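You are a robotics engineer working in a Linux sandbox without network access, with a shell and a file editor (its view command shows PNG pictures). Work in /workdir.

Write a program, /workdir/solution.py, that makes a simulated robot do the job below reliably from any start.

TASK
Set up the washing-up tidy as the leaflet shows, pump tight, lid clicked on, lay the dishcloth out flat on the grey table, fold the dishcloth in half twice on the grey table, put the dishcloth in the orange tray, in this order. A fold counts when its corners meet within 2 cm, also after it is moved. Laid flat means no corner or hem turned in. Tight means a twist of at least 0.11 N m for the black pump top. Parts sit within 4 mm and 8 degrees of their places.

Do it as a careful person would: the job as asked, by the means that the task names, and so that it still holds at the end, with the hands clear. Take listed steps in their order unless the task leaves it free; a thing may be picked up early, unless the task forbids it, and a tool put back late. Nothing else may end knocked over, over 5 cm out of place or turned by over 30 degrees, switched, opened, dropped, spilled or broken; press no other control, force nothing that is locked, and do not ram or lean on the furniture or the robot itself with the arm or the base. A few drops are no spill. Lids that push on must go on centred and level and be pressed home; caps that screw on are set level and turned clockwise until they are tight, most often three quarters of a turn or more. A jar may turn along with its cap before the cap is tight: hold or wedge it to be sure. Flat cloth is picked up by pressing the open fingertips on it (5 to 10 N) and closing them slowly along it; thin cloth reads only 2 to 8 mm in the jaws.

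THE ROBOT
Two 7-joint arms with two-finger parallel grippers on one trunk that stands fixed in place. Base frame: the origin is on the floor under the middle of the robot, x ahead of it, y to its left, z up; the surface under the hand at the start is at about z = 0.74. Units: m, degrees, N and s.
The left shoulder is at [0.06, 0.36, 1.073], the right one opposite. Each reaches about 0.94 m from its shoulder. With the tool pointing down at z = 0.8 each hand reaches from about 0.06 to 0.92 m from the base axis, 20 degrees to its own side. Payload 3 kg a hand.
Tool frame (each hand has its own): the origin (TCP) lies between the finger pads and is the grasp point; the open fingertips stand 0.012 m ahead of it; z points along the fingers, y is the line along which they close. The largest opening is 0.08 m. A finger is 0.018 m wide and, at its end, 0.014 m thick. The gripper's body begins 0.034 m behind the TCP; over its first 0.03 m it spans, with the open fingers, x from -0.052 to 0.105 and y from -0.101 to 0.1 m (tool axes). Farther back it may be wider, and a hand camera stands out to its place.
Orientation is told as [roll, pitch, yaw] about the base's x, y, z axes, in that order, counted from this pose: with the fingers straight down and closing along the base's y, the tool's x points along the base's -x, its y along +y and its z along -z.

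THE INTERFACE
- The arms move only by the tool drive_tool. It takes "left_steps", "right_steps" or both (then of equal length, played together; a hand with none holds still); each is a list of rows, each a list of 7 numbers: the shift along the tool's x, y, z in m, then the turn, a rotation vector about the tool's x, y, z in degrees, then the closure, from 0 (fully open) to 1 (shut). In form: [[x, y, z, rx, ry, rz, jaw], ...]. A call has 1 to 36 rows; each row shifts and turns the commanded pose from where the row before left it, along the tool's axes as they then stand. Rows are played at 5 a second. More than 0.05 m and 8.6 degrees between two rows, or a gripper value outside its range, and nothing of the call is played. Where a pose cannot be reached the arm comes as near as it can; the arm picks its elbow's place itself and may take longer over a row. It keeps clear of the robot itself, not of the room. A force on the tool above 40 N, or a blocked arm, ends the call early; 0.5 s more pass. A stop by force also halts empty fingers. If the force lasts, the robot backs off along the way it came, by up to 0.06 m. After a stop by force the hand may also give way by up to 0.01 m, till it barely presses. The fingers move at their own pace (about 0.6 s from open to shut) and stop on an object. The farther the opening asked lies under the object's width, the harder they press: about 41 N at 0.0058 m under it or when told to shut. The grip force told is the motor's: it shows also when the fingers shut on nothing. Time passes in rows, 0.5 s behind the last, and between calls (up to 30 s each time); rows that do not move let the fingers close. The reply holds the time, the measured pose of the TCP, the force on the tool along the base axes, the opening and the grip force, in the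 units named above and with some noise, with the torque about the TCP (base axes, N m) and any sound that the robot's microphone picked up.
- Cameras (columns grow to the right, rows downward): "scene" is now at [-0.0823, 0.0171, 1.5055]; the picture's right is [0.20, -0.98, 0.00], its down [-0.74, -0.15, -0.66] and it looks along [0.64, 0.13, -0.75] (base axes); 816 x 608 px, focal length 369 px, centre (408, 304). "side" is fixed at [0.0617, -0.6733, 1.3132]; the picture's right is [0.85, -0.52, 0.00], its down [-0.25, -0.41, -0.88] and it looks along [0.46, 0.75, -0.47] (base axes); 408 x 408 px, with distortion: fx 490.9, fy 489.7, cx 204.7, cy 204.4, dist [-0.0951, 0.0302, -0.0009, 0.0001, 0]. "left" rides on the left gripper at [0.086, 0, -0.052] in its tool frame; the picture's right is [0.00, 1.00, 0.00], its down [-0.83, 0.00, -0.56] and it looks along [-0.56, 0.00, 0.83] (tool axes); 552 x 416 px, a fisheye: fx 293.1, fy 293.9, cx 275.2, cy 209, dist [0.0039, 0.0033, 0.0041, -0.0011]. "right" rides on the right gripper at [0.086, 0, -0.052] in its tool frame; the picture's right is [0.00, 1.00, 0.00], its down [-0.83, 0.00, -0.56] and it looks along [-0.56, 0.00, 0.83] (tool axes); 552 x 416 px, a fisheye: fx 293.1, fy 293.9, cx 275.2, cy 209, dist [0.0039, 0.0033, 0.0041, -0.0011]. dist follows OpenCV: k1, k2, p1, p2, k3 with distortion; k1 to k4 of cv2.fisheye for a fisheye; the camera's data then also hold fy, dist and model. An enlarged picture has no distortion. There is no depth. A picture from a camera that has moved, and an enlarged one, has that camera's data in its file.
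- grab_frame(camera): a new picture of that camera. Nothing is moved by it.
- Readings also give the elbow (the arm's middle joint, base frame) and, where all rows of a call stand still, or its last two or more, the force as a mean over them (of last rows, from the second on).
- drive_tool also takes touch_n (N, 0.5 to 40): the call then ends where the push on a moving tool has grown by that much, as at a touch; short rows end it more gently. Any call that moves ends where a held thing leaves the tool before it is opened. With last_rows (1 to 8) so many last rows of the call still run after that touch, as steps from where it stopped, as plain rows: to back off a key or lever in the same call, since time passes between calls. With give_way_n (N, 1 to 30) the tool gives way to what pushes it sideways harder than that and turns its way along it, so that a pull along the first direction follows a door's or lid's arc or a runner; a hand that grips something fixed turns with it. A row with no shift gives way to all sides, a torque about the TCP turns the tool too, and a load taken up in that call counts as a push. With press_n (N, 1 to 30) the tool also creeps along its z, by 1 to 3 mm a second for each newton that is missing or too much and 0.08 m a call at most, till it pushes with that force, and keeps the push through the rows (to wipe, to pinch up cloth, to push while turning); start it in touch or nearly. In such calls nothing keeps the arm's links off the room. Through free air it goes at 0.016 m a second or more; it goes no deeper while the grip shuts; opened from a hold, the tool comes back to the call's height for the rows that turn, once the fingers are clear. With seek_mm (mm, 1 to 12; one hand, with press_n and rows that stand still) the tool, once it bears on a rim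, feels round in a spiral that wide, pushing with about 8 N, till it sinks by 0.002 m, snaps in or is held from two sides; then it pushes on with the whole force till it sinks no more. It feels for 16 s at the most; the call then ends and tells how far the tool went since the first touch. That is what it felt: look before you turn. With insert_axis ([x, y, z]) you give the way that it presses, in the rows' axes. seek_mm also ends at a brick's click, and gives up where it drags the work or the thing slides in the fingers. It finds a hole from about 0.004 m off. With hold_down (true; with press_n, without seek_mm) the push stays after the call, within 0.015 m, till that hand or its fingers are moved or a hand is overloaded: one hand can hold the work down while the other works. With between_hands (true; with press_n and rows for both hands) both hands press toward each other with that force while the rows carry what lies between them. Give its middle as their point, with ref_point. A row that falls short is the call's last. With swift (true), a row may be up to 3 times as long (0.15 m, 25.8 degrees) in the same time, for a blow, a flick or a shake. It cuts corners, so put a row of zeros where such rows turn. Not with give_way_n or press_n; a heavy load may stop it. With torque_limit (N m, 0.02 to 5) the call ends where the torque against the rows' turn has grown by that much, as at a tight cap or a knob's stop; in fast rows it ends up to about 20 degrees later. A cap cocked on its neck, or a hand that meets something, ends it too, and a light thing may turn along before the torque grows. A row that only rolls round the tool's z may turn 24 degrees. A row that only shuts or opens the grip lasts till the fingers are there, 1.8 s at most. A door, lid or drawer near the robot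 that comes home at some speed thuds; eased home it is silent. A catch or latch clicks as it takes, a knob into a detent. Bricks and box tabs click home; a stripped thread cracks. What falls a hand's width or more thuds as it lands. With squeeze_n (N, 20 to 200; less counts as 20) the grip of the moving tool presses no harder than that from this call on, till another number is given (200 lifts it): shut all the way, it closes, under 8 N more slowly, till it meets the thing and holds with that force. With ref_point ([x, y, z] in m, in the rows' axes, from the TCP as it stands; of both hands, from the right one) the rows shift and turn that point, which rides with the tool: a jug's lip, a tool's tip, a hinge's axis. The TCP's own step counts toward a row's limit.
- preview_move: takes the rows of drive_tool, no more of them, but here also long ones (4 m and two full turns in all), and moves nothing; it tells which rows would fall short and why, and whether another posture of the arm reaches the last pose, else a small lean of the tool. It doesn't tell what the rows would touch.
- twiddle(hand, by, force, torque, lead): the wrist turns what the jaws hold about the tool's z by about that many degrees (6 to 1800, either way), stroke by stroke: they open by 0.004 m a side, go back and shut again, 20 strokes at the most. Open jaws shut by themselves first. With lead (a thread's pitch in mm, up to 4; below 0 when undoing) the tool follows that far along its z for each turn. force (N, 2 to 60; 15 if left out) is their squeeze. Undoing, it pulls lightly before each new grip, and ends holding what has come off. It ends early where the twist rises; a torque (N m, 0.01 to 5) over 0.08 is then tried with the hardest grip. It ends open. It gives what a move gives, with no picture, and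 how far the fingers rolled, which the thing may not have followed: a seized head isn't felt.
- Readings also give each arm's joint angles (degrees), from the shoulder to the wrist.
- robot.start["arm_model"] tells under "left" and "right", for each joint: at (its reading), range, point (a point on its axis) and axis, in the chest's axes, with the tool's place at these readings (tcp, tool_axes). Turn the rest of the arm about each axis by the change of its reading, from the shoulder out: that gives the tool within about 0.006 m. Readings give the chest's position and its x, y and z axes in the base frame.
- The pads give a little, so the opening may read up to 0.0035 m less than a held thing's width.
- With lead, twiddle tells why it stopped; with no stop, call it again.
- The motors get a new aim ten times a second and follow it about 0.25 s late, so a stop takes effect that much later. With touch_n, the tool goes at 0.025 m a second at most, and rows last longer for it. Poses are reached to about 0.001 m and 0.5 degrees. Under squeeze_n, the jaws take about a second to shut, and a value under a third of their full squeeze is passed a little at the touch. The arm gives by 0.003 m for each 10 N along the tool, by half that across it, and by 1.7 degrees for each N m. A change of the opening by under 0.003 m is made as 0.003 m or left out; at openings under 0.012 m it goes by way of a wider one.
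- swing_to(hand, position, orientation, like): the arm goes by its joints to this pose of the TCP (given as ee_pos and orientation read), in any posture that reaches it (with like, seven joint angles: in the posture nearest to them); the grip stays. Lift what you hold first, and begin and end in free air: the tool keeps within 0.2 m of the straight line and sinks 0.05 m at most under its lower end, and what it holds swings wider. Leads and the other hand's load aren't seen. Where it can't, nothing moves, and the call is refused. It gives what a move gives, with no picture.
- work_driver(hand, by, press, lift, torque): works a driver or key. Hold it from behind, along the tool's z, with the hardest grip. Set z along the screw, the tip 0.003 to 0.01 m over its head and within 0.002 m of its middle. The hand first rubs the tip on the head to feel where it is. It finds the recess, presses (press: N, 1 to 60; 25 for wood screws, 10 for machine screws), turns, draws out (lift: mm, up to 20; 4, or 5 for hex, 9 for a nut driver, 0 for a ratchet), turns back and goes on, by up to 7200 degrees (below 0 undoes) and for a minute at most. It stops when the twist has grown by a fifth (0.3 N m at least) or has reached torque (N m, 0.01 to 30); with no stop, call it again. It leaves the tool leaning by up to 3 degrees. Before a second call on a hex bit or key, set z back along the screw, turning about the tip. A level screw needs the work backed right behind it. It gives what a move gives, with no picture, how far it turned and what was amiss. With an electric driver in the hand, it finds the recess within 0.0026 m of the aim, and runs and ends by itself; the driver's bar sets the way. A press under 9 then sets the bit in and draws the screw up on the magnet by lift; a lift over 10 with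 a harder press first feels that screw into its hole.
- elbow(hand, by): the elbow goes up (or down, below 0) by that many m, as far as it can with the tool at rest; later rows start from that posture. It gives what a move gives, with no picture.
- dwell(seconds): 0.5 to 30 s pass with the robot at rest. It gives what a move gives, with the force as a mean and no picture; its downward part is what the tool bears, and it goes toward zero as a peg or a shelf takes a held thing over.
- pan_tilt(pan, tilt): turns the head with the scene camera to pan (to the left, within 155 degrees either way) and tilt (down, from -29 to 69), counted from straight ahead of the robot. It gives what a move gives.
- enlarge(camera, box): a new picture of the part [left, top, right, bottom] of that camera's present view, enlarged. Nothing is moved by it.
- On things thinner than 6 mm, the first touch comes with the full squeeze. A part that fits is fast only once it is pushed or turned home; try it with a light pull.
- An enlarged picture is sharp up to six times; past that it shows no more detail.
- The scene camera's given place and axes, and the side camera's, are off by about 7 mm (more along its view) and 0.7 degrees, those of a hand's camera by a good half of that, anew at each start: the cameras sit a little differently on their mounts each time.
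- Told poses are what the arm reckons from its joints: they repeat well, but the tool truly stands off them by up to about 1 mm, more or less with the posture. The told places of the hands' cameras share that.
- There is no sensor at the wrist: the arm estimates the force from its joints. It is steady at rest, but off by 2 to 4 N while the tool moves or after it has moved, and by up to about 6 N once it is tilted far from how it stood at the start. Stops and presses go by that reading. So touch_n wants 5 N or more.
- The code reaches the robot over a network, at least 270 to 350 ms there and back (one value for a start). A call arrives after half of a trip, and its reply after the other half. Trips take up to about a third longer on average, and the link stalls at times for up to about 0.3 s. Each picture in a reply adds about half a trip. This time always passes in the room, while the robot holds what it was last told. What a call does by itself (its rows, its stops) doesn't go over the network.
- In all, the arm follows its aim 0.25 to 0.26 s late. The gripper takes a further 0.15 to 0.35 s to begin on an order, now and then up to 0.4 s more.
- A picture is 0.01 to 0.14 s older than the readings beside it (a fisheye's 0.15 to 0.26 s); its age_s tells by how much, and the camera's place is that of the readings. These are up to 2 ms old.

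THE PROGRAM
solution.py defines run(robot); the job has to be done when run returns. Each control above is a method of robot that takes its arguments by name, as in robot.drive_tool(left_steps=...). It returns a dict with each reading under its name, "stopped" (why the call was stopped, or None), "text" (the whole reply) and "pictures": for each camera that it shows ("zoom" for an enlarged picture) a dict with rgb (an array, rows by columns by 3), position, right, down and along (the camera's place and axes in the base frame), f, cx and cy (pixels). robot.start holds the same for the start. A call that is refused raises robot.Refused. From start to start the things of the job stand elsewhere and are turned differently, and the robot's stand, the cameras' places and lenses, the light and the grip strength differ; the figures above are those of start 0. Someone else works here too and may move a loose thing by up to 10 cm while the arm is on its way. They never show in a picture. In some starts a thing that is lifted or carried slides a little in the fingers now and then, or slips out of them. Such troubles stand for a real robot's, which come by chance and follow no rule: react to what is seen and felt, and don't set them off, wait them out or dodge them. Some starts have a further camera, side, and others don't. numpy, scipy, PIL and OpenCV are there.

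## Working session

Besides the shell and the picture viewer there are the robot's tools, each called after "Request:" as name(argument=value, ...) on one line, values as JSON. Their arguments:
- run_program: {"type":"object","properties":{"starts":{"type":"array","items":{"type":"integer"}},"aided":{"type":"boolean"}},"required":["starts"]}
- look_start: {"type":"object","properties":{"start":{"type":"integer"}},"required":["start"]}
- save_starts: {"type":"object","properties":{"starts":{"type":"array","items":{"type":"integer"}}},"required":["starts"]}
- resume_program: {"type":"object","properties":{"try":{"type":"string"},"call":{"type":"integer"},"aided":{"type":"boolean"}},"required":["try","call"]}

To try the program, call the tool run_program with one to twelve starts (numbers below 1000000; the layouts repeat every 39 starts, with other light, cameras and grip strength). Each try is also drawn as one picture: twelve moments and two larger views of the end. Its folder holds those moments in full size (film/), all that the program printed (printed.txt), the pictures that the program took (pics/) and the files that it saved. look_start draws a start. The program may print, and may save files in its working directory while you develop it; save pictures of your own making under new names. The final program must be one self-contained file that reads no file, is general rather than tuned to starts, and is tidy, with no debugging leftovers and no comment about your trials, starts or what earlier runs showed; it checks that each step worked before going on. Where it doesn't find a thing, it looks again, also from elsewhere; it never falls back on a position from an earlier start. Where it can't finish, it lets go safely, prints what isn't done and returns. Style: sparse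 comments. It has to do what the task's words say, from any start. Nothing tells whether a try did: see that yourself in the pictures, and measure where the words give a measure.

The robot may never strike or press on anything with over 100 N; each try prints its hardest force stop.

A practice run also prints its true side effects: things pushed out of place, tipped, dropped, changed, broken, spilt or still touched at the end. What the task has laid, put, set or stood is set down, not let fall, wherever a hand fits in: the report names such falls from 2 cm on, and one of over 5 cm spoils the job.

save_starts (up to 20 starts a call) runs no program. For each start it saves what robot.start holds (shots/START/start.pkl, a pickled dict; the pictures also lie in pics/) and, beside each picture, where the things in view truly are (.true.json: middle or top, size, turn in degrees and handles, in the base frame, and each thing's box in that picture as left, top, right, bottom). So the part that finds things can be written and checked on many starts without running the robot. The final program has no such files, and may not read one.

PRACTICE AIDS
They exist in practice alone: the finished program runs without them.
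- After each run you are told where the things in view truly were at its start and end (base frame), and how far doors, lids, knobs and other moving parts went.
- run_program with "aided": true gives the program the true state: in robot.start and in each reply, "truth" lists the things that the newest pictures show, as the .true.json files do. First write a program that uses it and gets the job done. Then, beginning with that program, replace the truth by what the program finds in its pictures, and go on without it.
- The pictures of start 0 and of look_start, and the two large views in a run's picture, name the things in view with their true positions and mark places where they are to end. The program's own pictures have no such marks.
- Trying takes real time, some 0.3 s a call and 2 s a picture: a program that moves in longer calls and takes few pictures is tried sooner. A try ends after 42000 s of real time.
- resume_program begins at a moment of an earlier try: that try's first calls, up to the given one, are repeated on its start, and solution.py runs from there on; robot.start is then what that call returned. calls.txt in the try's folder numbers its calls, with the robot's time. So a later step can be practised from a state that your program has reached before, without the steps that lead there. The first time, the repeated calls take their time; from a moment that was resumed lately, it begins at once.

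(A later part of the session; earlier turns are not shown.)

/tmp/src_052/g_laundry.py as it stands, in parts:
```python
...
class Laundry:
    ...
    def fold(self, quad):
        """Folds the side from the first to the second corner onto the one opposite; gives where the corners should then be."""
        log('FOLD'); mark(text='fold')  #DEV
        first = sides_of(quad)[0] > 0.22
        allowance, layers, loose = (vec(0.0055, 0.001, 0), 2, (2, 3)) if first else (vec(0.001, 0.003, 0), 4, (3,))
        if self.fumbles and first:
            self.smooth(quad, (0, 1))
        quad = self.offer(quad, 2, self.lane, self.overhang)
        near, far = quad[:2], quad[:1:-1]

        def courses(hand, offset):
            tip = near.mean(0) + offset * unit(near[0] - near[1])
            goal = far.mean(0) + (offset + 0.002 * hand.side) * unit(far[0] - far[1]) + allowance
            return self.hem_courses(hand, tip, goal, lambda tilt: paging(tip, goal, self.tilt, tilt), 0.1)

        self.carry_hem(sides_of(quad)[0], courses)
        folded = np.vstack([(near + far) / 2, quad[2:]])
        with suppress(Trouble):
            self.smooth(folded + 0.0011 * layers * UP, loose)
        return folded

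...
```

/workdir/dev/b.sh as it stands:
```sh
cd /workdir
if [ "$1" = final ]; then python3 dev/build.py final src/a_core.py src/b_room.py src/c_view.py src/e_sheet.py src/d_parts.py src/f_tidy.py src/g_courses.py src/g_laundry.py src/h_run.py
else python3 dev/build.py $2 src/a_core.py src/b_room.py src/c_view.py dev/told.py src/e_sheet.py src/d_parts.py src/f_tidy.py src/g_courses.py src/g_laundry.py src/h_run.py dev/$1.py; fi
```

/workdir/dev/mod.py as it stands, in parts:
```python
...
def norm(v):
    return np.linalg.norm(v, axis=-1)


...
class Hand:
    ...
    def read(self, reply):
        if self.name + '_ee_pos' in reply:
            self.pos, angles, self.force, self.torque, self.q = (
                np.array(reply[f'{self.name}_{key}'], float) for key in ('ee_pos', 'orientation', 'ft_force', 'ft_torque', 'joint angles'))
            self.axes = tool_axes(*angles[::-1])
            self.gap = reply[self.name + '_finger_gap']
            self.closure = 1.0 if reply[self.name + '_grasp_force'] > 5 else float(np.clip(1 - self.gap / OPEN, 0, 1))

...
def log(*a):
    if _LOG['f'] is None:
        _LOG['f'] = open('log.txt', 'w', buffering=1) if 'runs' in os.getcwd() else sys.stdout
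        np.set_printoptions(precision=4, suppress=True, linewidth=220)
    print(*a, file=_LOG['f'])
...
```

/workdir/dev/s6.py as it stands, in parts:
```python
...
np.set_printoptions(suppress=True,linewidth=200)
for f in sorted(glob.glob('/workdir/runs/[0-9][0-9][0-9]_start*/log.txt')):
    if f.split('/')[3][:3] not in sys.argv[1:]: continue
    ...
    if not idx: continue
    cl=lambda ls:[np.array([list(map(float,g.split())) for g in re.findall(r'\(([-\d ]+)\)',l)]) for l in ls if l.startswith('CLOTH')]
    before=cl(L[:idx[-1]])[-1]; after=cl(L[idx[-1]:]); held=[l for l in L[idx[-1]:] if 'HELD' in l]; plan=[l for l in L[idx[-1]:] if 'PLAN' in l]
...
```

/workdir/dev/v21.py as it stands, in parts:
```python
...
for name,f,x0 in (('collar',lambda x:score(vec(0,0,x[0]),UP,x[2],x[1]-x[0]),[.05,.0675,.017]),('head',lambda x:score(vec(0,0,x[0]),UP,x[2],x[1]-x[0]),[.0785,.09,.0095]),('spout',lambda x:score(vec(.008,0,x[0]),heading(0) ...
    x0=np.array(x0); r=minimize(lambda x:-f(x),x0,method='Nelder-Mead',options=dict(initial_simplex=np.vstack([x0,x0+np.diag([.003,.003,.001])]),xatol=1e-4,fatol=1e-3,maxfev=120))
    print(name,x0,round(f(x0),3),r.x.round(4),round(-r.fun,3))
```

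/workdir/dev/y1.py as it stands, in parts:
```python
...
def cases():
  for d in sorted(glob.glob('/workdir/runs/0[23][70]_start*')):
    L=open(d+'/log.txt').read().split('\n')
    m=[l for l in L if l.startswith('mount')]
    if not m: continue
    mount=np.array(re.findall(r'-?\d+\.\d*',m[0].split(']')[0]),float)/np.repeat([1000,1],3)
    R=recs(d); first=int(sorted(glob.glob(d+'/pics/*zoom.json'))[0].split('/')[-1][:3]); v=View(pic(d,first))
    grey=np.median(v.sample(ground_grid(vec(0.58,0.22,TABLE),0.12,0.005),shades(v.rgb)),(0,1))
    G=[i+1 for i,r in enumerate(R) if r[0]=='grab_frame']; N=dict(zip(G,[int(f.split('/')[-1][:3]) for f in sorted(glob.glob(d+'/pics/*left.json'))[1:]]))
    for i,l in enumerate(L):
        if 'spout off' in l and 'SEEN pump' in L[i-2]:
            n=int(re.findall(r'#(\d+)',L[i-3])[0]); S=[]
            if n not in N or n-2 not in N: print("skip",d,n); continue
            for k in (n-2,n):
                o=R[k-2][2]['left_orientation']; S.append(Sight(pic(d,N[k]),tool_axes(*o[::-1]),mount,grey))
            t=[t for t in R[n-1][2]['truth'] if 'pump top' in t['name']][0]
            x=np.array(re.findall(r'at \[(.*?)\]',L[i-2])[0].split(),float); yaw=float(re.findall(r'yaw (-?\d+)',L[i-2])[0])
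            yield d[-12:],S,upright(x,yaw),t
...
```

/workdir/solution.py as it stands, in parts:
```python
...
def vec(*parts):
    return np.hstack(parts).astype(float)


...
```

```bash
cd /workdir && grep -n -B14 -A4 "STOP:.*limit" runs/054_start277/log.txt | cut -c1-210 | head -60
```

```text
443-  #315 t650.1 drive[6]  L[0.533,0.1072,0.7549] o[-0.2,-0.2,-29.9] F[-1.8,1.3,5.6] T[-0.19,0.09,0.17] g0.0704  
444-  #316 t651.3 drive[2]  L[0.533,0.1073,0.7549] o[-0.3,-0.2,-29.9] F[-1.7,1.1,5.5] T[-0.19,0.09,0.17] g0.0704  
445-  #317 t654.3 drive[11]  L[0.5825,0.1079,0.8093] o[0.1,0.0,-29.8] F[-1.8,0.2,-0.7] T[-0.05,-0.23,-0.11] g0.0704  
446-  #318 t656.8 swing  L[0.5671,0.0501,1.1292] o[0.0,22.1,-105.2] F[-0.4,1.8,-2.2] T[0.05,-0.22,0.03] g0.0704  
447-  #319 t-1.0 enlar {'camera': 'left', 'box': [110, 0, 440, 295]}   {'1.20 times; it has an f, cx and cy of its own': ''}
448-CLOTH 10 share 0.48 open 0.47 top 36 (515  -20  2) (412  223  9) (568  101  5) (783  145 17) | 264 198 220 315 max 379 
449-   PLAN both 4.8 (-90, 0, 0, 0) (-90, 0, 0, 0) apart 0.036
450-SPREAD toward ['0.32', '0.07'] nip 0
451-  #320 t662.4 drive[1]  L[0.567,0.0495,1.1296] o[0.0,22.1,-105.1] F[-0.3,1.8,-2.1] T[0.09,-0.21,-0.04] g0.0464 R[0.4,-0.4803,1.1003] o[-0.1,0.1,0.2] F[0.8,-0.4,-0.8] T[0.0,0.09,-0.07] g0.0460  
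452-  #321 t665.0 swing  L[0.3996,0.36,1.0999] o[0.0,-0.1,0.4] F[-0.7,0.3,-1.5] T[0.19,-0.15,-0.14] g0.0464  
453-  #322 t666.8 swing  R[0.472,-0.2222,1.0017] o[-8.4,7.2,33.9] F[1.4,-1.0,-0.9] T[0.15,0.04,-0.09] g0.0460  
454-  #323 t669.2 swing  R[0.5445,-0.0256,0.8438] o[-0.1,0.3,69.7] F[0.3,-1.0,-0.8] T[0.13,0.07,0.05] g0.0460  
455-  #324 t671.4 swing  L[0.4149,0.234,0.844] o[0.2,-0.2,-54.5] F[-0.4,0.0,-0.7] T[0.06,-0.01,0.07] g0.0464  
456-  #325 t673.2 drive[5]  L[0.4328,0.1983,0.774] o[0.1,-0.1,-54.4] F[0.3,1.8,0.8] T[-0.09,0.01,0.02] g0.0464 R[0.5266,0.0104,0.7747] o[-0.1,0.2,69.6] F[0.9,-1.1,-0.7] T[0.04,0.1,-0.04] g0.0460  
457:  #326 t675.2 drive[6]  L[0.4334,0.198,0.7522] o[0.1,-0.1,-54.4] F[-1.5,1.6,1.3] T[-0.02,-0.21,0.0] g0.0464 R[0.5267,0.0108,0.7536] o[-0.1,0.2,69.7] F[0.7,-1.6,2.1] T[0.28,0.21,-0.07] g0.0460 STOP:row 6 (le
458-TROUBLE a hand was stopped: stopped in row 6 (left hand): the force on the tool passed its limit at 40 N (the readings are from after the stop); the commanded pose is now the measured one
459-  #327 t676.3 drive[1]  L[0.4334,0.198,0.7522] o[0.1,-0.1,-54.4] F[-1.5,1.5,0.5] T[0.0,-0.23,-0.02] g0.0464  {'stops so far': '1, the hardest at 40 N'}
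460-  #328 t677.7 drive[3]  L[0.4331,0.1984,0.8399] o[0.1,-0.1,-54.3] F[-1.9,-0.1,-1.4] T[0.22,-0.17,0.01] g0.0464  {'stops so far': '1, the hardest at 40 N'}
461-  #329 t678.7 drive[1]  R[0.5266,0.0109,0.7536] o[-0.1,0.2,69.7] F[0.4,-1.1,2.0] T[0.13,0.08,-0.01] g0.0460  {'stops so far': '1, the hardest at 40 N'}
--
483-  #346 t722.2 swing  R[0.4001,-0.4804,1.1] o[0.0,0.2,-0.2] F[1.2,-0.2,-0.1] T[0.05,0.18,-0.13] g0.0361  {'stops so far': '1, the hardest at 40 N'}
484-  #347 t724.8 swing  L[0.5215,0.1232,1.1291] o[-0.1,22.0,165.2] F[-0.8,2.6,0.5] T[-0.17,0.04,0.06] g0.0359  {'stops so far': '1, the hardest at 40 N'}
485-  #348 t-1.0 enlar {'camera': 'left', 'box': [110, 0, 440, 295]}   {'1.20 times; it has an f, cx and cy of its own': ''}
486-CLOTH 12 share 0.47 open 0.47 top 36 (512  -14  1) (410  213  7) (562   99  4) (781  142 22) | 249 190 224 312 max 378 
487-   PLAN both 5.2 (-90, 0, 0, 0) (-90, 0, 0, 0) apart 0.036
488-SPREAD toward ['0.31', '0.13'] nip 2
489-  #349 t730.3 drive[1]  L[0.5215,0.1232,1.129] o[-0.1,22.0,164.7] F[-1.1,2.5,0.3] T[-0.22,-0.01,0.09] g0.0559 R[0.4001,-0.4805,1.1] o[0.0,0.2,-0.2] F[1.0,-0.5,0.3] T[0.16,0.24,-0.1] g0.0561  {'stops so far'
490-  #350 t735.0 swing  L[0.4,0.3601,1.1] o[-0.1,-0.1,0.0] F[0.2,-1.5,-0.7] T[0.4,0.03,-0.06] g0.0559  {'stops so far': '1, the hardest at 40 N'}
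491-  #351 t737.4 swing  R[0.47,-0.2247,1.0015] o[-8.7,7.2,32.0] F[0.1,-0.7,-1.0] T[0.05,0.0,-0.12] g0.0561  {'stops so far': '1, the hardest at 40 N'}
492-  #352 t739.6 swing  R[0.5413,-0.0275,0.8436] o[0.0,0.0,66.9] F[0.5,-0.7,-0.1] T[-0.05,0.04,-0.01] g0.0561  {'stops so far': '1, the hardest at 40 N'}
493-  #353 t741.8 swing  L[0.416,0.2382,0.8444] o[0.1,0.0,-36.8] F[1.9,1.4,-1.3] T[0.06,0.24,0.1] g0.0559  {'stops so far': '1, the hardest at 40 N'}
494-  #354 t744.3 drive[5]  L[0.4331,0.2021,0.7738] o[0.1,0.0,-36.7] F[0.4,-0.6,1.1] T[0.1,0.08,0.08] g0.0559 R[0.5233,0.0089,0.7739] o[0.0,-0.1,66.8] F[1.0,-0.4,-0.6] T[0.11,0.15,0.0] g0.0561  {'stops so far':
495-  #355 t746.4 drive[6]  L[0.4332,0.2022,0.7523] o[0.0,-0.1,-36.7] F[-1.7,1.2,3.8] T[0.15,-0.13,0.07] g0.0559 R[0.524,0.0095,0.7533] o[0.0,-0.2,66.8] F[0.4,-1.1,4.5] T[0.25,0.23,-0.05] g0.0561  {'stops so fa
496-  #356 t747.6 drive[2]  L[0.4332,0.2022,0.7523] o[0.0,0.0,-36.7] F[-4.8,2.9,12.6] T[0.14,-0.05,0.09] g0.0559 R[0.5239,0.0095,0.7532] o[0.0,-0.3,66.8] F[1.5,-1.5,5.5] T[0.24,0.24,-0.02] g0.0561  {'stops so f
497:  #357 t749.8 drive[10]  L[0.434,0.2022,0.7523] o[0.0,0.0,-36.8] F[-0.9,1.2,-0.1] T[0.09,-0.17,0.04] g0.0422 R[0.5242,0.0099,0.7536] o[0.1,0.0,66.8] F[0.7,-0.4,0.7] T[-0.02,0.11,-0.05] g0.0411 STOP:row 3 (l
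498-TROUBLE a hand was stopped: stopped in row 3 (left hand): the force on the tool passed its limit at 40 N (the readings are from after the stop); the commanded pose is now the measured one
499-  #358 t750.8 drive[1]  L[0.434,0.2021,0.7521] o[0.0,0.0,-36.8] F[-1.1,1.2,-0.1] T[0.07,-0.18,0.05] g0.0422  {'stops so far': '2, the hardest at 40 N'}
500-  #359 t752.3 drive[3]  L[0.4335,0.2024,0.8398] o[0.0,-0.1,-36.8] F[0.3,-0.8,-0.5] T[0.22,0.07,-0.17] g0.0422  {'stops so far': '2, the hardest at 40 N'}
501-  #360 t753.3 drive[1]  R[0.524,0.0099,0.7536] o[0.1,0.0,66.8] F[1.1,-0.3,1.1] T[0.1,0.07,-0.02] g0.0411  {'stops so far': '2, the hardest at 40 N'}
```

```bash
cd /workdir/dev && cat > s7.py <<'E'
"""s7.py RUN...: corner offsets in the packet's frame, after fold 2 and at the end; best change of the allowances."""
import re,glob,sys,numpy as np
from scipy.optimize import minimize
np.set_printoptions(suppress=True,linewidth=200,precision=1)
D=[]
for f in sorted(glob.glob('/workdir/runs/[0-9][0-9][0-9]_start*/log.txt')):
    if f.split('/')[3][:3] not in sys.argv[1:]: continue
    L=open(f).read().split('\n'); st=[i for i,l in enumerate(L) if l.startswith('STOW')]; fo=[i for i,l in enumerate(L) if l.startswith('FOLD')]
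    if not st or any('SLIP' in l for l in L[st[-1]:]): continue
    cl=lambda ls:[np.array([list(map(float,g.split())) for g in re.findall(r'\(([-\d ]+)\)',l)]) for l in ls if l.startswith('CLOTH')]
    fo=[i for i in fo if i<st[-1]]
    before2=cl(L[:st[-1]])[-2]; after2=cl(L[:st[-1]])[-1]; end=cl(L[st[-1]:])[-1]
    top=np.argsort(before2[:,0])[:2]; bot=np.argsort(before2[:,0])[2:]
    if np.ptp(before2[:,0])<200 or np.linalg.norm(end[:,None]-end,axis=-1).max()>30 or end[:,2].min()<0: continue
    f1=[i for i in fo if np.ptp(cl(L[:i])[-1][:,1])>200 and np.ptp(cl(L[:i])[-1][:,0])>250][-1]
    near1=np.argsort(cl(L[:f1])[-1][:,0])[:2]
    order=[[i for i in bot if i not in near1][0],[i for i in bot if i in near1][0],[i for i in top if i in near1][0],[i for i in top if i not in near1][0]]
    yaw=float(re.findall(r'yaw (-?\d+)',[l for l in L if 'SEEN tray' in l][-1])[0])
    a=np.radians(yaw if yaw>0 else yaw+180)
    if yaw>135 or yaw<-135: print('?',yaw)
    sx=np.array([np.cos(a),np.sin(a),0]); sy=np.array([-np.sin(a),np.cos(a),0])
    R=np.array([sx,sy,[0,0,1]])
    A=after2[order]-after2[order[0]]; E=(end[order]-end[order[0]])@R.T
    D.append((A,E))
A,E=map(np.array,zip(*D)); print(len(A))
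print('after fold 2 mean',A.mean(0)[1:].tolist().__repr__()[:0],A.mean(0)[1:].ravel(),'sd',A.std(0)[1:].ravel())
print('end mean',E.mean(0)[1:].ravel(),'sd',E.std(0)[1:].ravel())
def spread(C,p):
    S=np.array([[0,0,0],[p[2],p[3],0],[p[0]-p[4],p[1]+p[3],0],[p[0],p[1],0]])
    C=C+S; return np.linalg.norm(C[:,:,None]-C[:,None],axis=-1).max((1,2))
cost=lambda p:((spread(E,p)**6).mean()+0.5*(spread(A,p)**6).mean())**(1/6)
for free in ([0,1],[0,1,3],[0,1,2,3,4]):
    full=lambda x:np.array([x[free.index(i)] if i in free else 0 for i in range(5)])
    r=minimize(lambda x:cost(full(x)),np.zeros(len(free))+.5,method='Nelder-Mead'); p=full(r.x)
    print(p,'%.1f -> %.1f'%(cost(np.zeros(5)),r.fun),np.sort(spread(E,p))[-8:],np.sort(spread(A,p))[-5:])
print('now',np.sort(spread(E,np.zeros(5)))[-8:],np.sort(spread(A,np.zeros(5)))[-5:])
E
python3 s7.py 046 052 054; python3 s7.py 043 044 045
```

```text
32
after fold 2 mean  [-0.4 -0.4  2.7  0.8  0.6  4.3 -2.9  2.9  6.8] sd [2.7 3.5 1.5 4.1 4.  1.7 4.6 3.  2.5]
end mean [-0.1 -0.7  3.5 -1.4  1.9  5.4 -6.8  4.7  7.2] sd [1.8 3.1 2.  4.4 3.1 2.2 4.2 3.2 2.5]
[ 2.  -2.8  0.   0.   0. ] 15.4 -> 14.3 [13.7 14.6 14.8 15.8 16.  16.7 18.5 18.6] [13.6 13.7 15.6 15.8 21.1]
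[ 1.9 -2.7  0.   2.4  0. ] 15.4 -> 14.2 [13.8 14.  14.7 14.7 14.9 17.3 18.4 18.6] [13.7 14.  15.6 15.7 20.9]
[ 5.6 -3.1  1.9  2.5  6.5] 15.4 -> 12.6 [11.4 12.2 12.3 12.8 14.3 14.6 16.2 16.4] [13.2 13.6 14.4 15.7 17. ]
now [15.8 16.5 16.9 17.  17.2 18.4 19.  20. ] [15.  15.7 16.1 16.9 18.1]
12
after fold 2 mean  [-1.2 -0.2  1.6 -0.6  2.6  4.9 -5.2  6.2  6.9] sd [2.2 3.3 0.9 2.4 6.8 1.5 4.1 5.2 3.4]
end mean [-0.9 -0.3  2.3 -3.2  3.5  6.  -9.4  7.   7.7] sd [2.1 3.  0.9 2.3 6.7 1.9 3.6 5.4 3.7]
[ 7.  -5.4  0.   0.   0. ] 20.8 -> 16.7 [ 9.3  9.5 12.6 13.  15.8 15.9 16.  21.8] [15.1 15.3 17.1 18.7 21. ]
[ 6.9 -5.8  0.   3.4  0. ] 20.8 -> 16.5 [ 8.9  9.1 12.7 13.  13.5 15.9 16.3 21.6] [14.9 15.2 15.4 18.4 21.3]
[ 9.  -7.1  1.   0.7  7.8] 20.8 -> 15.7 [10.1 10.5 12.6 13.6 14.3 16.1 16.2 19.6] [14.9 16.1 16.2 16.6 19.2]
now [13.3 15.2 15.7 15.8 16.  17.1 17.6 29.5] [12.7 14.5 14.5 16.1 26.2]
```

```bash
cd /workdir && python3 - <<'E'
s=open('src/g_laundry.py').read()
a="(vec(0.0055, 0.001, 0), 2, (2, 3)) if first else (vec(0.001, 0.003, 0), 4, (3,))"
assert a in s
open('src/g_laundry.py','w').write(s.replace(a,"(vec(0.007, -0.002, 0), 2, (2, 3)) if first else (vec(0.003, 0, 0), 4, (3,))"))
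E
sh dev/b.sh final; wc -l solution.py; grep -n "log(\|told\|trace(\|mark(\|_LOG\|sys\.\|open(\|DEV\|truth\|pickle" solution.py; python3 -m pyflakes solution.py 2>&1 | head; awk '{ if (length($0)>150) c++ } END {print c" lines over 150"}' solution.py
python3 - <<'E'
import ast,collections
src=open('/workdir/solution.py').read(); t=ast.parse(src)
loads=collections.Counter(n.id for n in ast.walk(t) if isinstance(n,ast.Name) and isinstance(n.ctx,ast.Load))
attrs=collections.Counter(n.attr for n in ast.walk(t) if isinstance(n,ast.Attribute) and isinstance(n.ctx,ast.Load))
import builtins
defined=set(dir(builtins))
for n in t.body:
    if isinstance(n,(ast.FunctionDef,ast.ClassDef)):
        defined.add(n.name)
        if not loads[n.name]: print('unused',n.name)
    if isinstance(n,ast.Assign):
        for x in ast.walk(n):
            if isinstance(x,ast.Name) and isinstance(x.ctx,ast.Store):
                defined.add(x.id)
                if not loads[x.id]: print('unused const',x.id)
    if isinstance(n,(ast.Import,ast.ImportFrom)):
        for a in n.names:
            defined.add(a.asname or a.name)
            if not loads[a.asname or a.name]: print('unused import',a.name)
    if isinstance(n,ast.ClassDef):
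        for m in n.body:
            if isinstance(m,ast.FunctionDef) and not attrs[m.name] and not m.name.startswith('__'): print('unused method',n.name,m.name)
for n in ast.walk(t):
    if isinstance(n,ast.Attribute) and isinstance(n.ctx,ast.Store) and not attrs[n.attr]: print('attr never read',n.attr,n.lineno)
tops=[n for n in t.body if isinstance(n,ast.FunctionDef)]+[m for n in t.body if isinstance(n,ast.ClassDef) for m in n.body if isinstance(m,ast.FunctionDef)]
for f in tops:
    st={x.id for x in ast.walk(f) if isinstance(x,ast.Name) and isinstance(x.ctx,ast.Store)}|{a.arg for a in ast.walk(f) if isinstance(a,ast.arg)}|{x.name for x in ast.walk(f) if isinstance(x,(ast.ExceptHandler,ast.FunctionDef)) and x.name and x is not f}
    ld={x.id for x in ast.walk(f) if isinstance(x,ast.Name) and isinstance(x.ctx,ast.Load)}
    if st-ld-{'_','self'}: print('unused local',f.name,st-ld-{'_','self'})
    if ld-st-defined: print('UNDEFINED',f.name,ld-st-defined)
E
```

```text
2263 solution.py
556:        self.told = Pose(vec(picture['position']), Rotation.from_matrix(np.c_[picture['right'], picture['down'], picture['along']]).as_matrix())
564:        self.pos = self.told.pos + self.holder @ mount[:3]
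565:        self.axes = spin(self.holder @ mount[3:]) @ self.told.axes
656:        red, green, blue = np.log(cv2.GaussianBlur(view.sample(self.grid), (0, 0), 0.9) + 6).transpose(2, 0, 1)
875:    return np.log(cv2.GaussianBlur(rgb, (0, 0), 0.7) + 4)
python3.13: No module named pyflakes
22 lines over 150
unused spins
unused run
unused local route {'end_axes'}
unused local lay_flat {'trouble'}
```

```bash
cd /workdir && cat src/c_view.py | grep -v "#DEV" && sed -n 1,214p src/d_parts.py | grep -v "#DEV"
```

```text
# ---------------------------------------------------------------- pictures

LENS_AT = vec(0.086, 0, -0.052)
CLEAR_SIGHT = unit(vec(-0.375, 0, 0.927))  # middle of what a hand camera sees past the fingers


class View:
    """A picture and its camera; `mount` corrects the camera's place and turn in the frame `holder`."""

    def __init__(self, picture, holder=np.eye(3), mount=np.zeros(6)):
        self.rgb = np.asarray(picture['rgb'], np.float32)
        self.told = Pose(vec(picture['position']), Rotation.from_matrix(np.c_[picture['right'], picture['down'], picture['along']]).as_matrix())
        self.focal = vec(picture['f'], picture.get('fy', picture['f']))
        self.centre = vec(picture['cx'], picture['cy'])
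        self.fisheye = np.r_[1, picture['dist']][::-1] if picture.get('model') == 'fisheye' else None
        self.holder = holder
        self.correct(mount)

    def correct(self, mount):
        self.pos = self.told.pos + self.holder @ mount[:3]
        self.axes = spin(self.holder @ mount[3:]) @ self.told.axes

    def project(self, points):
        d = (points - self.pos) @ self.axes
        if self.fisheye is None:
            return self.centre + self.focal * d[..., :2] / np.maximum(d[..., 2:], 1e-6)
        off = np.maximum(norm(d[..., :2]), 1e-9)
        angle = np.arctan2(off, d[..., 2])
        return self.centre + self.focal * d[..., :2] * (angle * np.polyval(self.fisheye, angle ** 2) / off)[..., None]

    def rays(self, pixels):
        flat = (pixels - self.centre) / self.focal
        depth = np.ones(flat.shape[:-1])
        if self.fisheye is not None:
            angle = off = np.maximum(norm(flat), 1e-9)
            for _ in range(4):
                angle = off / np.polyval(self.fisheye, angle ** 2)
            depth = off / np.tan(angle)
        return unit(np.concatenate([flat, depth[..., None]], -1)) @ self.axes.T

    def on_plane(self, pixels, z):
        rays = self.rays(pixels)
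        return self.pos + rays * ((z - self.pos[2]) / rays[..., 2])[..., None]

    def shows(self, points):
        pixels = self.project(points)
        return pixels.min() > 8 and (self.rgb.shape[1::-1] - pixels).min() > 8

    def sample(self, points, image=None):
        pixels = self.project(points).astype(np.float32)
        return cv2.remap(self.rgb if image is None else image, pixels[..., 0], pixels[..., 1], cv2.INTER_LINEAR)


def disc(radius):
    return cv2.getStructuringElement(cv2.MORPH_ELLIPSE, (2 * radius + 1,) * 2)


def ground_grid(centre, half, step, yaw=0.0):
    """Points of a level square, rows running against its x and columns against its y."""
    line = -np.arange(-half, half + step / 2, step)
    return centre + line[:, None, None] * heading(yaw) + line[None, :, None] * heading(yaw + 90)


def viewpoints(target, distance, leans=(0, 10, 20), yaws=np.arange(-180, 180, 15.0)):
    options = []
    for lean in leans:
        for yaw in yaws:
            axes = tool_axes(yaw, 22 - lean)
            options.append((target - axes @ (distance * CLEAR_SIGHT + LENS_AT), axes, abs(lean - leans[0]) / 10, None))
    return options
# ---------------------------------------------------------------- seeing the parts

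def hoop(radius, z, x=0.0, count=24):
    return radius * heading(np.arange(count) * 360 / count) + (x, 0, z)


def frame(length, width, z, count=40):
    square = hoop(1, 0, count=count)
    return square / np.abs(square).max(-1, keepdims=True) * (length / 2, width / 2, 0) + z * UP


def edge(bright, dark, weight=1.0):
    return [('contrast', bright, weight / 2), ('contrast', dark, -weight / 2)]


def rim(radius, z):
    return edge(hoop(radius, z, count=36), np.vstack([hoop(radius - 0.003, z), hoop(radius + 0.003, z)]), 1.5)


SIDES = (90, -90)


def flank(radius, low, high, angles=(145, 180, 215)):
    """Points on the upper side of a lying cylinder."""
    return np.array([radius * heading(a) + z * UP for a in angles for z in np.linspace(low, high, 7)])


def tin_section(grown):
    return np.vstack([flank(0.022 + grown, 0.005, 0.07, SIDES), lattice([0], np.linspace(-0.017, 0.017, 4), [-grown, 0.075 + grown])])


# How each thing looks: (map, points in the thing's frame, weight).
LOOKS = {
    'base': [('wood', frame(0.206, 0.07, 0.022), 0.5), ('wood', frame(0.236, 0.1, 0.01), -0.3),
             *edge(*(np.vstack([hoop(r + side, 0.022, x) for x, r in WELLS.values()]) for side in (0.0013, -0.0013)))],
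    'bottle': [('red', hoop(0.019, 0.076), 0.5), ('dark', hoop(0.006, 0.0993), 0.3), *edge(hoop(0.0117, 0.0993), hoop(0.009, 0.0993))],
    'dish': [('cream', hoop(0.0265, 0.028), 0.3), ('wood', hoop(0.032, 0.028), -0.1), *rim(0.0265, 0.028)],
    'tin': [('cream', hoop(0.012, 0.075), -0.3), ('dark', hoop(0.012, 0.075), 0.2), *rim(0.0205, 0.075)],
    'upturned tin': [('wood', hoop(0.012, 0.075), -0.5), ('dark', hoop(0.012, 0.075), -0.3), ('sharp', hoop(0.022, 0.075), 0.5), ('sharp', hoop(0.014, 0.075), -0.4),
                     *edge(hoop(0.0205, 0.075), hoop(0.0235, 0.075))],
    'lid': [('wood', hoop(0.02, 0.017), 0.7), ('wood', hoop(0.028, 0.012), -0.5), ('dark', hoop(0.008, 0.017), -0.5),
            *edge(hoop(0.0212, 0.017), hoop(0.0238, 0.017))],
    'brush': [('wood', np.vstack([hoop(0.019, 0.03), hoop(0.012, 0.058)]), 0.5), ('wood', hoop(0.031, 0.02), -0.3), ('red', hoop(0.012, 0.058), -0.5),
              *edge(hoop(0.0148, 0.058), hoop(0.0172, 0.058), 0.4)],
    'block': [('wood', frame(0.043, 0.043, 0.056), 0.7), ('wood', frame(0.064, 0.064, 0.04), -0.4), ('dark', hoop(0.0015, 0.056), 0.3),
              *edge(frame(0.0454, 0.0454, 0.056), frame(0.0506, 0.0506, 0.056))],
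    'pump head': [('black', np.vstack([hoop(0.012, 0.054, count=8), hoop(0.012, 0.063, count=8), hoop(0.005, 0.086, count=6)]), 0.6),
                  ('black', lattice([0.016, 0.023, 0.03], [0], [0.086]), 0.15)],
    'tray': [('wood', frame(0.18, 0.23, 0.022), 1), ('wood', frame(0.21, 0.26, 0.012), -0.5), *edge(frame(0.187, 0.237, 0.022, 80), frame(0.193, 0.243, 0.022, 80), 0.5)],
    'lying bottle': [('red', np.vstack([flank(0.025, 0.004, 0.076), flank(0.012, 0.09, 0.096)[::3]]), 0.6), ('red', flank(0.032, 0.004, 0.074, SIDES), -0.2),
                     ('red', flank(0.02, 0.09, 0.1, SIDES), -0.15)],
    'lying brush': [('wood', np.vstack([flank(0.022, 0.003, 0.03, (130, 180, 230)), flank(0.014, 0.042, 0.06)]), 0.6), ('red', flank(0.02, 0.003, 0.06), -0.4),
                    ('wood', np.vstack([flank(0.023, 0.04, 0.06, SIDES), flank(0.03, 0.003, 0.03, SIDES)]), -0.4)],
    'lying dish': [('china', flank(0.028, 0.003, 0.025, (130, 155, 180, 205, 230)), 0.6), ('china', flank(0.037, 0.003, 0.025, SIDES), -0.2),
                   ('china', lattice([-0.024], np.linspace(-0.012, 0.012, 5), [-0.008, 0.036]), -0.3)],
    'lying tin': [('wood', flank(0.022, 0.005, 0.07), -0.5), ('dark', flank(0.022, 0.005, 0.07), -0.3), *edge(tin_section(-0.003), tin_section(0.003), 0.8),
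                  ('sharp', tin_section(0), 0.4), ('sharp', tin_section(0.007), -0.3)]}
LOOKS['pump'] = LOOKS['pump head'] + [('contrast', lattice([0], [0], np.linspace(0.003, 0.035, 8)), 0.25)]
LOOKS.update({name + ' well': edge(hoop(r + 0.0013, 0.022, count=48), hoop(r - 0.0013, 0.022, count=48)) for name, (_, r) in WELLS.items()})
# Cylinders whose outlines show: (foot, axis, radius, length, weight), with a negative weight for a bright one.
SHAPES = {'pump head': [((0, 0, 0.0503), UP, 0.0166, 0.0157, 0.5), ((0, 0, 0.081), UP, 0.0094, 0.0085, 0.35), ((0.008, 0, 0.0862), heading(0), 0.004, 0.0255, 0.45)]}
SHAPES['pump'] = SHAPES['pump head'] + [((0, 0, 0), UP, 0.003, 0.045, -0.4)]
# Turned parts as (height, radius), and the maps that tell their skylines: (map, distance outside the skyline, weight).
PROFILES = {'bottle': [(0, 0.025), (0.072, 0.025), (0.082, 0.021), (0.087, 0.0128), (0.0993, 0.0128)], 'tin': [(0, 0.022), (0.075, 0.022)],
            'brush': [(0, 0.0235), (0.022, 0.0213), (0.0225, 0.0227), (0.032, 0.0227), (0.038, 0.011), (0.05, 0.016), (0.058, 0.016), (0.064, 0.009)],
            'dish': [(0, 0.028), (0.028, 0.028)]}
SKYLINES = {'brush': [('wood', -0.001, 0.5), ('wood', 0.002, -0.5), ('sharp', 0, 0.2)], 'lying bottle': [('red', -0.002, 0.5), ('red', 0.002, -0.5), ('sharp', 0, 0.2)],
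            'lying tin': [('contrast', -0.0015, 0.4), ('contrast', 0.002, -0.4), ('sharp', 0, 0.5), ('sharp', 0.004, -0.3)],
            'lying dish': [('contrast', -0.0015, 0.3), ('contrast', 0.002, -0.3), ('sharp', 0, 0.3)]}
SKYLINES['lying brush'] = SKYLINES['brush']
CUPS = ('dish', 'tin')
HUES = {'bottle': 'red', 'pump': 'black', 'dish': 'china', 'brush': 'beech', 'lid': 'beech'}
YAW_STEPS = {'base': np.arange(0, 360, 4.0), 'block': np.arange(0, 90, 10.0), 'tray': np.arange(0, 180, 5.0)}
LEAST_FIT = {'base': 0.6, 'bottle': 0.9, 'dish': 0.6, 'tin': 0.6, 'lid': 0.6, 'block': 0.6, 'brush': 0.78, 'pump': 0.95, 'tray': 0.7,
             'pump head': 0.66, 'lying bottle': 0.76, 'lying brush': 0.84, 'lying tin': 0.55, 'lying dish': 0.7, 'upturned tin': 0.42}


def outline(eye, foot, axis, radius, low, high):
    """Points round a cylinder as it shows from `eye`, for many poses at once."""
    height = ((eye - foot) * axis).sum(-1, keepdims=True)
    near = eye - foot - height * axis
    graze = np.arccos(np.minimum(radius / norm(near), 1))[:, None]
    arc, line = np.linspace(-0.8, 0.8, int(2 + 500 * radius)), np.linspace(low, high, int(3 + 200 * (high - low)))[1:-1]
    ends = [np.where(facing, np.pi + (np.pi - graze) * arc, graze * arc) for facing in (height < low, height > high)]
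    angles = np.hstack(ends + [side * graze * np.ones_like(line) for side in (1, -1)])[..., None]
    along = vec(np.full_like(arc, low), np.full_like(arc, high), line, line)[:, None]
    near, axis = unit(near)[:, None], axis[:, None]
    return foot[:, None] + along * axis + radius * (np.cos(angles) * near + np.sin(angles) * np.cross(axis, near))


def skyline(profile, eye, grown):
    """Where sight lines from `eye` graze a turned part that has grown by so much; all in the part's frame."""
    z, radius = np.transpose(profile) + [[0], [grown]]
    z[[0, -1]] += -grown, grown
    z = np.sort(z)
    points = np.vstack([hoop(np.interp(height, z, radius), height, count=60) for height in np.union1d(z, np.linspace(z[0], z[-1], 20))])
    rays = points[:, None] + np.linspace(-0.05, 0.05, 40)[:, None] * unit(points - eye)[:, None]
    return points[(norm(rays[..., :2]) > np.interp(rays[..., 2], z, radius, 0, 0) - 0.0002).all(1)]


def ramp(value, low, high):
    return np.clip((value - low) / (high - low), 0, 1)


def shades(rgb):
    return np.log(cv2.GaussianBlur(rgb, (0, 0), 0.7) + 4)


def table_shade(view):
    """The shade of the pixels that have the commonest tint."""
    samples = view.sample(ground_grid(vec(0.58, 0.22, TABLE), 0.14, 0.007), shades(view.rgb)).reshape(-1, 3)
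    tints = samples - samples[:, 1:2]
    alike = norm(tints[:, None] - tints) < 0.03
    return np.median(samples[alike[alike.sum(1).argmax()]], 0)


class Sight(View):
    """A picture turned into maps of what its pixels look like; `grey` is the table's shade."""

    def __init__(self, picture, holder, mount, grey):
        super().__init__(picture, holder, mount)
        shade = shades(self.rgb) - grey
        red, _, blue = np.moveaxis(cv2.GaussianBlur(shade - shade[..., 1:2], (0, 0), 1), -1, 0)
        light, pixels = shade.mean(-1), self.focal[0] / (self.pos[2] - TABLE - 0.02)
        smooth, warm = cv2.GaussianBlur(light, (0, 0), 0.0006 * pixels), red - blue
        around = np.minimum(cv2.morphologyEx(smooth, cv2.MORPH_CLOSE, np.ones((int(0.075 * pixels),) * 2, np.uint8)), 0)
        maps = {'light': light, 'wood': ramp(warm, 0.17, 0.32), 'red': ramp(red, 0.255, 0.335), 'dark': ramp(-light, 0.4, 0.8), 'cream': ramp(warm, 0.04, 0.12),
                'black': ramp(around - light, 0.3, 0.7) * ramp(np.hypot(red, blue), 0.25, 0.12), 'paler than the base': ramp(warm, 0.62, 0.55),
                'sharp': np.tanh(np.hypot(*np.gradient(smooth)) * 0.001 * pixels / 0.06),
                'contrast': np.tanh((smooth - cv2.GaussianBlur(light, (0, 0), 0.003 * pixels)) / 0.1)}
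        maps.update(beech=maps['wood'] * maps['paler than the base'], china=maps['cream'] * (1 - maps['wood']) * ramp(light, -0.3, 0))
        self.maps = {kind: image.astype(np.float32) for kind, image in maps.items()}

    def overlook(self, start, end):
        """Keeps a line that belongs to the room from passing for a part's outline."""
        pixels = self.project(np.linspace(start, end, 30)).round().astype(np.int32)
        for kind in ('sharp', 'contrast'):
            cv2.polylines(self.maps[kind], [pixels], False, 0, int(0.008 * self.focal[0] / (self.pos[2] - TABLE)))

    def match(self, name, pos, axes):
        """How well the thing would fit at each of these poses."""
        eye = (self.pos - pos[0]) @ axes[0]
        looks = LOOKS[name] + [(kind, skyline(PROFILES[name.split()[-1]], eye, grown), weight) for kind, grown, weight in SKYLINES.get(name, ())]
        looks = [(kind, points @ np.swapaxes(axes, -1, -2) + pos[:, None], weight) for kind, points, weight in looks]
        for foot, axis, radius, length, weight in SHAPES.get(name, ()):
            looks += edge(*(outline(self.pos, pos + axes @ foot, axes @ axis, radius + d, -d, length + d) for d in (0.0012, -0.0012)), weight)
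        return sum(weight * self.sample(points, self.maps[kind]).mean(-1) for kind, points, weight in looks)


def scan(name, sights, centre, half, turns, taken=(), lift=0.0, slack=0.006):
    """Free poses on a grid that fit better than those round them, the best first; each picture may be off by `slack`."""
    step = 0.002
    grid, planes, totals = ground_grid(centre, half, step), {}, []
    barred = -9.0 * (clearance(taken, balls(grid.reshape(-1, 3) + 0.005 * UP)[:, None]) < 0.008).reshape(grid.shape[:2])
    size = 2 * int(max(norm(points).max() for _, points, _ in LOOKS[name]) / step) + 5
    for axes in turns:
        kernels = {}
        for kind, points, weight in LOOKS[name]:
            for x, y, z in points @ axes.T:
                kernel = kernels.setdefault((kind, round((z + lift) / 0.004) * 0.004), np.zeros((size, size), np.float32))
                kernel[size // 2 - round(x / step), size // 2 - round(y / step)] += weight / len(points)
        total = barred
        for n, sight in enumerate(sights):
            fit = 0
            for (kind, z), kernel in kernels.items():
                if (n, kind, z) not in planes:
                    planes[n, kind, z] = sight.sample(ground_grid(centre + z * UP, half + size // 2 * step, step), sight.maps[kind])
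                fit = fit + cv2.matchTemplate(planes[n, kind, z], kernel, cv2.TM_CCORR)
            total = total + cv2.dilate(fit, disc(round(slack / step))) + 0.05 * fit
        totals.append(total.astype(np.float32))
    best, turn = np.max(totals, 0), np.argmax(totals, 0)
    peaks = sorted(zip(*np.nonzero(best == ndimage.maximum_filter(best, 21))), key=lambda peak: -best[peak])
    return [Pose(grid[peak] + lift * UP, turns[turn[peak]]) for peak in peaks[:6]]


def settle(name, sights, pose, reach, turn=0.0):
    """The pose nearby that fits best, and how well it fits."""
    random, pivot = np.random.default_rng(0), middle_of(name, upright(np.zeros(3))) if name == 'pump' or lies(pose) else np.zeros(3)
    name = guise(name, pose)
    spread, count = vec(reach, reach, turn), 500 if turn else 250
    tries = spread * random.uniform(-1, 1, (6 * count, 3))
    for _ in range(9):
        axes = spin(tries[:, 2:] * UP) @ pose.axes
        pos = on(pose, pivot) + tries * (1, 1, 0) - axes @ pivot
        fit = np.mean([sight.match(name, pos, axes) for sight in sights], 0)
        best, spread = tries[np.argsort(-fit)[:10]], spread * 0.6
        tries = np.vstack([best, np.repeat(best, count // 10, 0) + spread * random.normal(0, 0.25, (count, 3))])
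    return Pose(pos[fit.argmax()], axes[fit.argmax()]), fit.max()


def lies(pose):
    return pose.axes[2, 2] < 0.7


def guise(name, pose):
    """The entry of LOOKS that suits the pose."""
    if name == 'pump':
        return name if lies(pose) else 'pump head'
    return 'lying ' + name if lies(pose) else name


def middle_of(name, pose):
    return on(pose, (COLLAR if name == 'pump' else ROUND[name][-1][-1] / 2) * UP)


def toppled(name, middle, yaw):
    """A round part on its side, with its top toward `yaw`."""
    return Pose(at_height(middle, TABLE + ROUND[name][0][0]) - ROUND[name][-1][-1] / 2 * heading(yaw), spin(yaw * UP) @ spin([0, 90, 0]))


def lying(collar, yaw, side, tipped):
    """A pump with its head toward `yaw` and its spout to one side; it rests on its collar or has tipped onto its head."""
    tilt, roll, height = (107.3, 78, 0.0188) if tipped else (90, 66, 0.017)
    axes = spin(yaw * UP) @ spin([0, tilt, 0]) @ spin(side * roll * UP)
```

```bash
cd /workdir && grep -n "" src/*.py | grep -v "#DEV" | awk -F: '{ l=$0; sub(/^[^:]*:[^:]*:/,"",l); if (length(l)>150) print }'
```

```text
src/d_parts.py:39:    'upturned tin': [('wood', hoop(0.012, 0.075), -0.5), ('dark', hoop(0.012, 0.075), -0.3), ('sharp', hoop(0.022, 0.075), 0.5), ('sharp', hoop(0.014, 0.075), -0.4),
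src/d_parts.py:49:    'tray': [('wood', frame(0.18, 0.23, 0.022), 1), ('wood', frame(0.21, 0.26, 0.012), -0.5), *edge(frame(0.187, 0.237, 0.022, 80), frame(0.193, 0.243, 0.022, 80), 0.5)],
src/d_parts.py:50:    'lying bottle': [('red', np.vstack([flank(0.025, 0.004, 0.076), flank(0.012, 0.09, 0.096)[::3]]), 0.6), ('red', flank(0.032, 0.004, 0.074, SIDES), -0.2),
src/d_parts.py:52:    'lying brush': [('wood', np.vstack([flank(0.022, 0.003, 0.03, (130, 180, 230)), flank(0.014, 0.042, 0.06)]), 0.6), ('red', flank(0.02, 0.003, 0.06), -0.4),
src/d_parts.py:56:    'lying tin': [('wood', flank(0.022, 0.005, 0.07), -0.5), ('dark', flank(0.022, 0.005, 0.07), -0.3), *edge(tin_section(-0.003), tin_section(0.003), 0.8),
src/d_parts.py:61:SHAPES = {'pump head': [((0, 0, 0.0503), UP, 0.0166, 0.0157, 0.5), ((0, 0, 0.081), UP, 0.0094, 0.0085, 0.35), ((0.008, 0, 0.0862), heading(0), 0.004, 0.0255, 0.45)]}
src/d_parts.py:67:SKYLINES = {'brush': [('wood', -0.001, 0.5), ('wood', 0.002, -0.5), ('sharp', 0, 0.2)], 'lying bottle': [('red', -0.002, 0.5), ('red', 0.002, -0.5), ('sharp', 0, 0.2)],
src/d_parts.py:127:        maps = {'light': light, 'wood': ramp(warm, 0.17, 0.32), 'red': ramp(red, 0.255, 0.335), 'dark': ramp(-light, 0.4, 0.8), 'cream': ramp(warm, 0.04, 0.12),
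src/d_parts.py:381:            poses += [upright(room.seat(name) + high * UP, yaw) for high in (0, PARTS[name].rim) for yaw in range(0, 360, 40 if name == 'pump' else 360)]
src/e_sheet.py:102:        patterns = [patch(number, np.arange(first, first + 40) * self.STEP, np.arange(-6, 38) * self.STEP) for number in range(4) for first in range(100, 134, 2)]
src/f_tidy.py:9:PROBES = np.array(sorted((0.0013 * (i * heading(0) + j * heading(60)) for i, j in lattice(range(-4, 5), range(-4, 5))), key=lambda p: norm(p * (1, 1.3, 0))))[1:31]
src/f_tidy.py:108:                 - 60 * clearance(solids[1:], balls(crest + shifts + 0.04 * UP)[:, None]) + self.random.uniform(0, 1 + self.failures / 6, len(shifts)))
src/f_tidy.py:153:            stops = [at_height(hand.aim.pos, level + 0.0025)] + [at_height(pos + offset, level + z) for z in (0.0025, 0.0025, 0, -0.0025, -0.005, -0.007)]
src/f_tidy.py:187:        options = [(*tool_on(upright(spot, yaw), grip), self.risk(spot, space), grip) for spot, space in zip(spots, spaces) if space > 0.015 for yaw in YAWS[::3]]
src/f_tidy.py:346:            space = np.minimum(clearance(solids, carried(np.vstack([PALM, finger_spheres(OPEN)]), pos, axes)), clearance(solids, hand.chain.spheres(q)) / 2).min(0)
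src/f_tidy.py:428:            options = [(room.things['lid'].pos + 0.029 * UP, tool_axes(yaw, pitch), abs(pitch) / 10, None) for yaw in YAWS for pitch in (0, 15, -15, 30, -30)]
src/g_courses.py:53:        cost = (np.array([s.cost for s in stations]) + np.maximum(20 - hand.chain.leeway(q).min(0), 0) / 10 + 300 * (bears * hand.chain.unsteadiness(q)).max(0) ** 2
src/g_laundry.py:335:            way += [Mark(low + s * (top - low) + spin(s * swing * UP) @ arm, start + s * turn, 0, 0, 0.045 if s else 0.01) for s in np.linspace(0, 1, 7)]
src/g_laundry.py:415:        return [Course(np.abs(lean).sum() / 30 + care * abs(lean[0]) + (25 - tilt) / 10, steps_of(hand, way, flip, np.interp(range(len(way)), [10, 12], lean)), (flip, lean, tilt))
src/g_laundry.py:472:        rooms = np.array([clearance(others, balls(np.linspace(shape, np.roll(shape, 1, 0), 8).reshape(-1, 3) + (self.front - 0.027, y, TABLE + 0.01))) for y in ys])
src/g_laundry.py:482:        ways = [(abs(turn) / 90 + (self.tilt - tilt) / 3 + (35 - end_tilt) / 10, start + stowing(start[-1].pos, models[turn][0], turn, tilt, end_tilt), turn)
src/g_laundry.py:484:        plan = self.crew.alone(lambda hand: [Course(cost + abs(lean) / 15, steps_of(hand, way, flip, np.interp(range(len(way)), [9, 12], [0, lean])), turn)
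```

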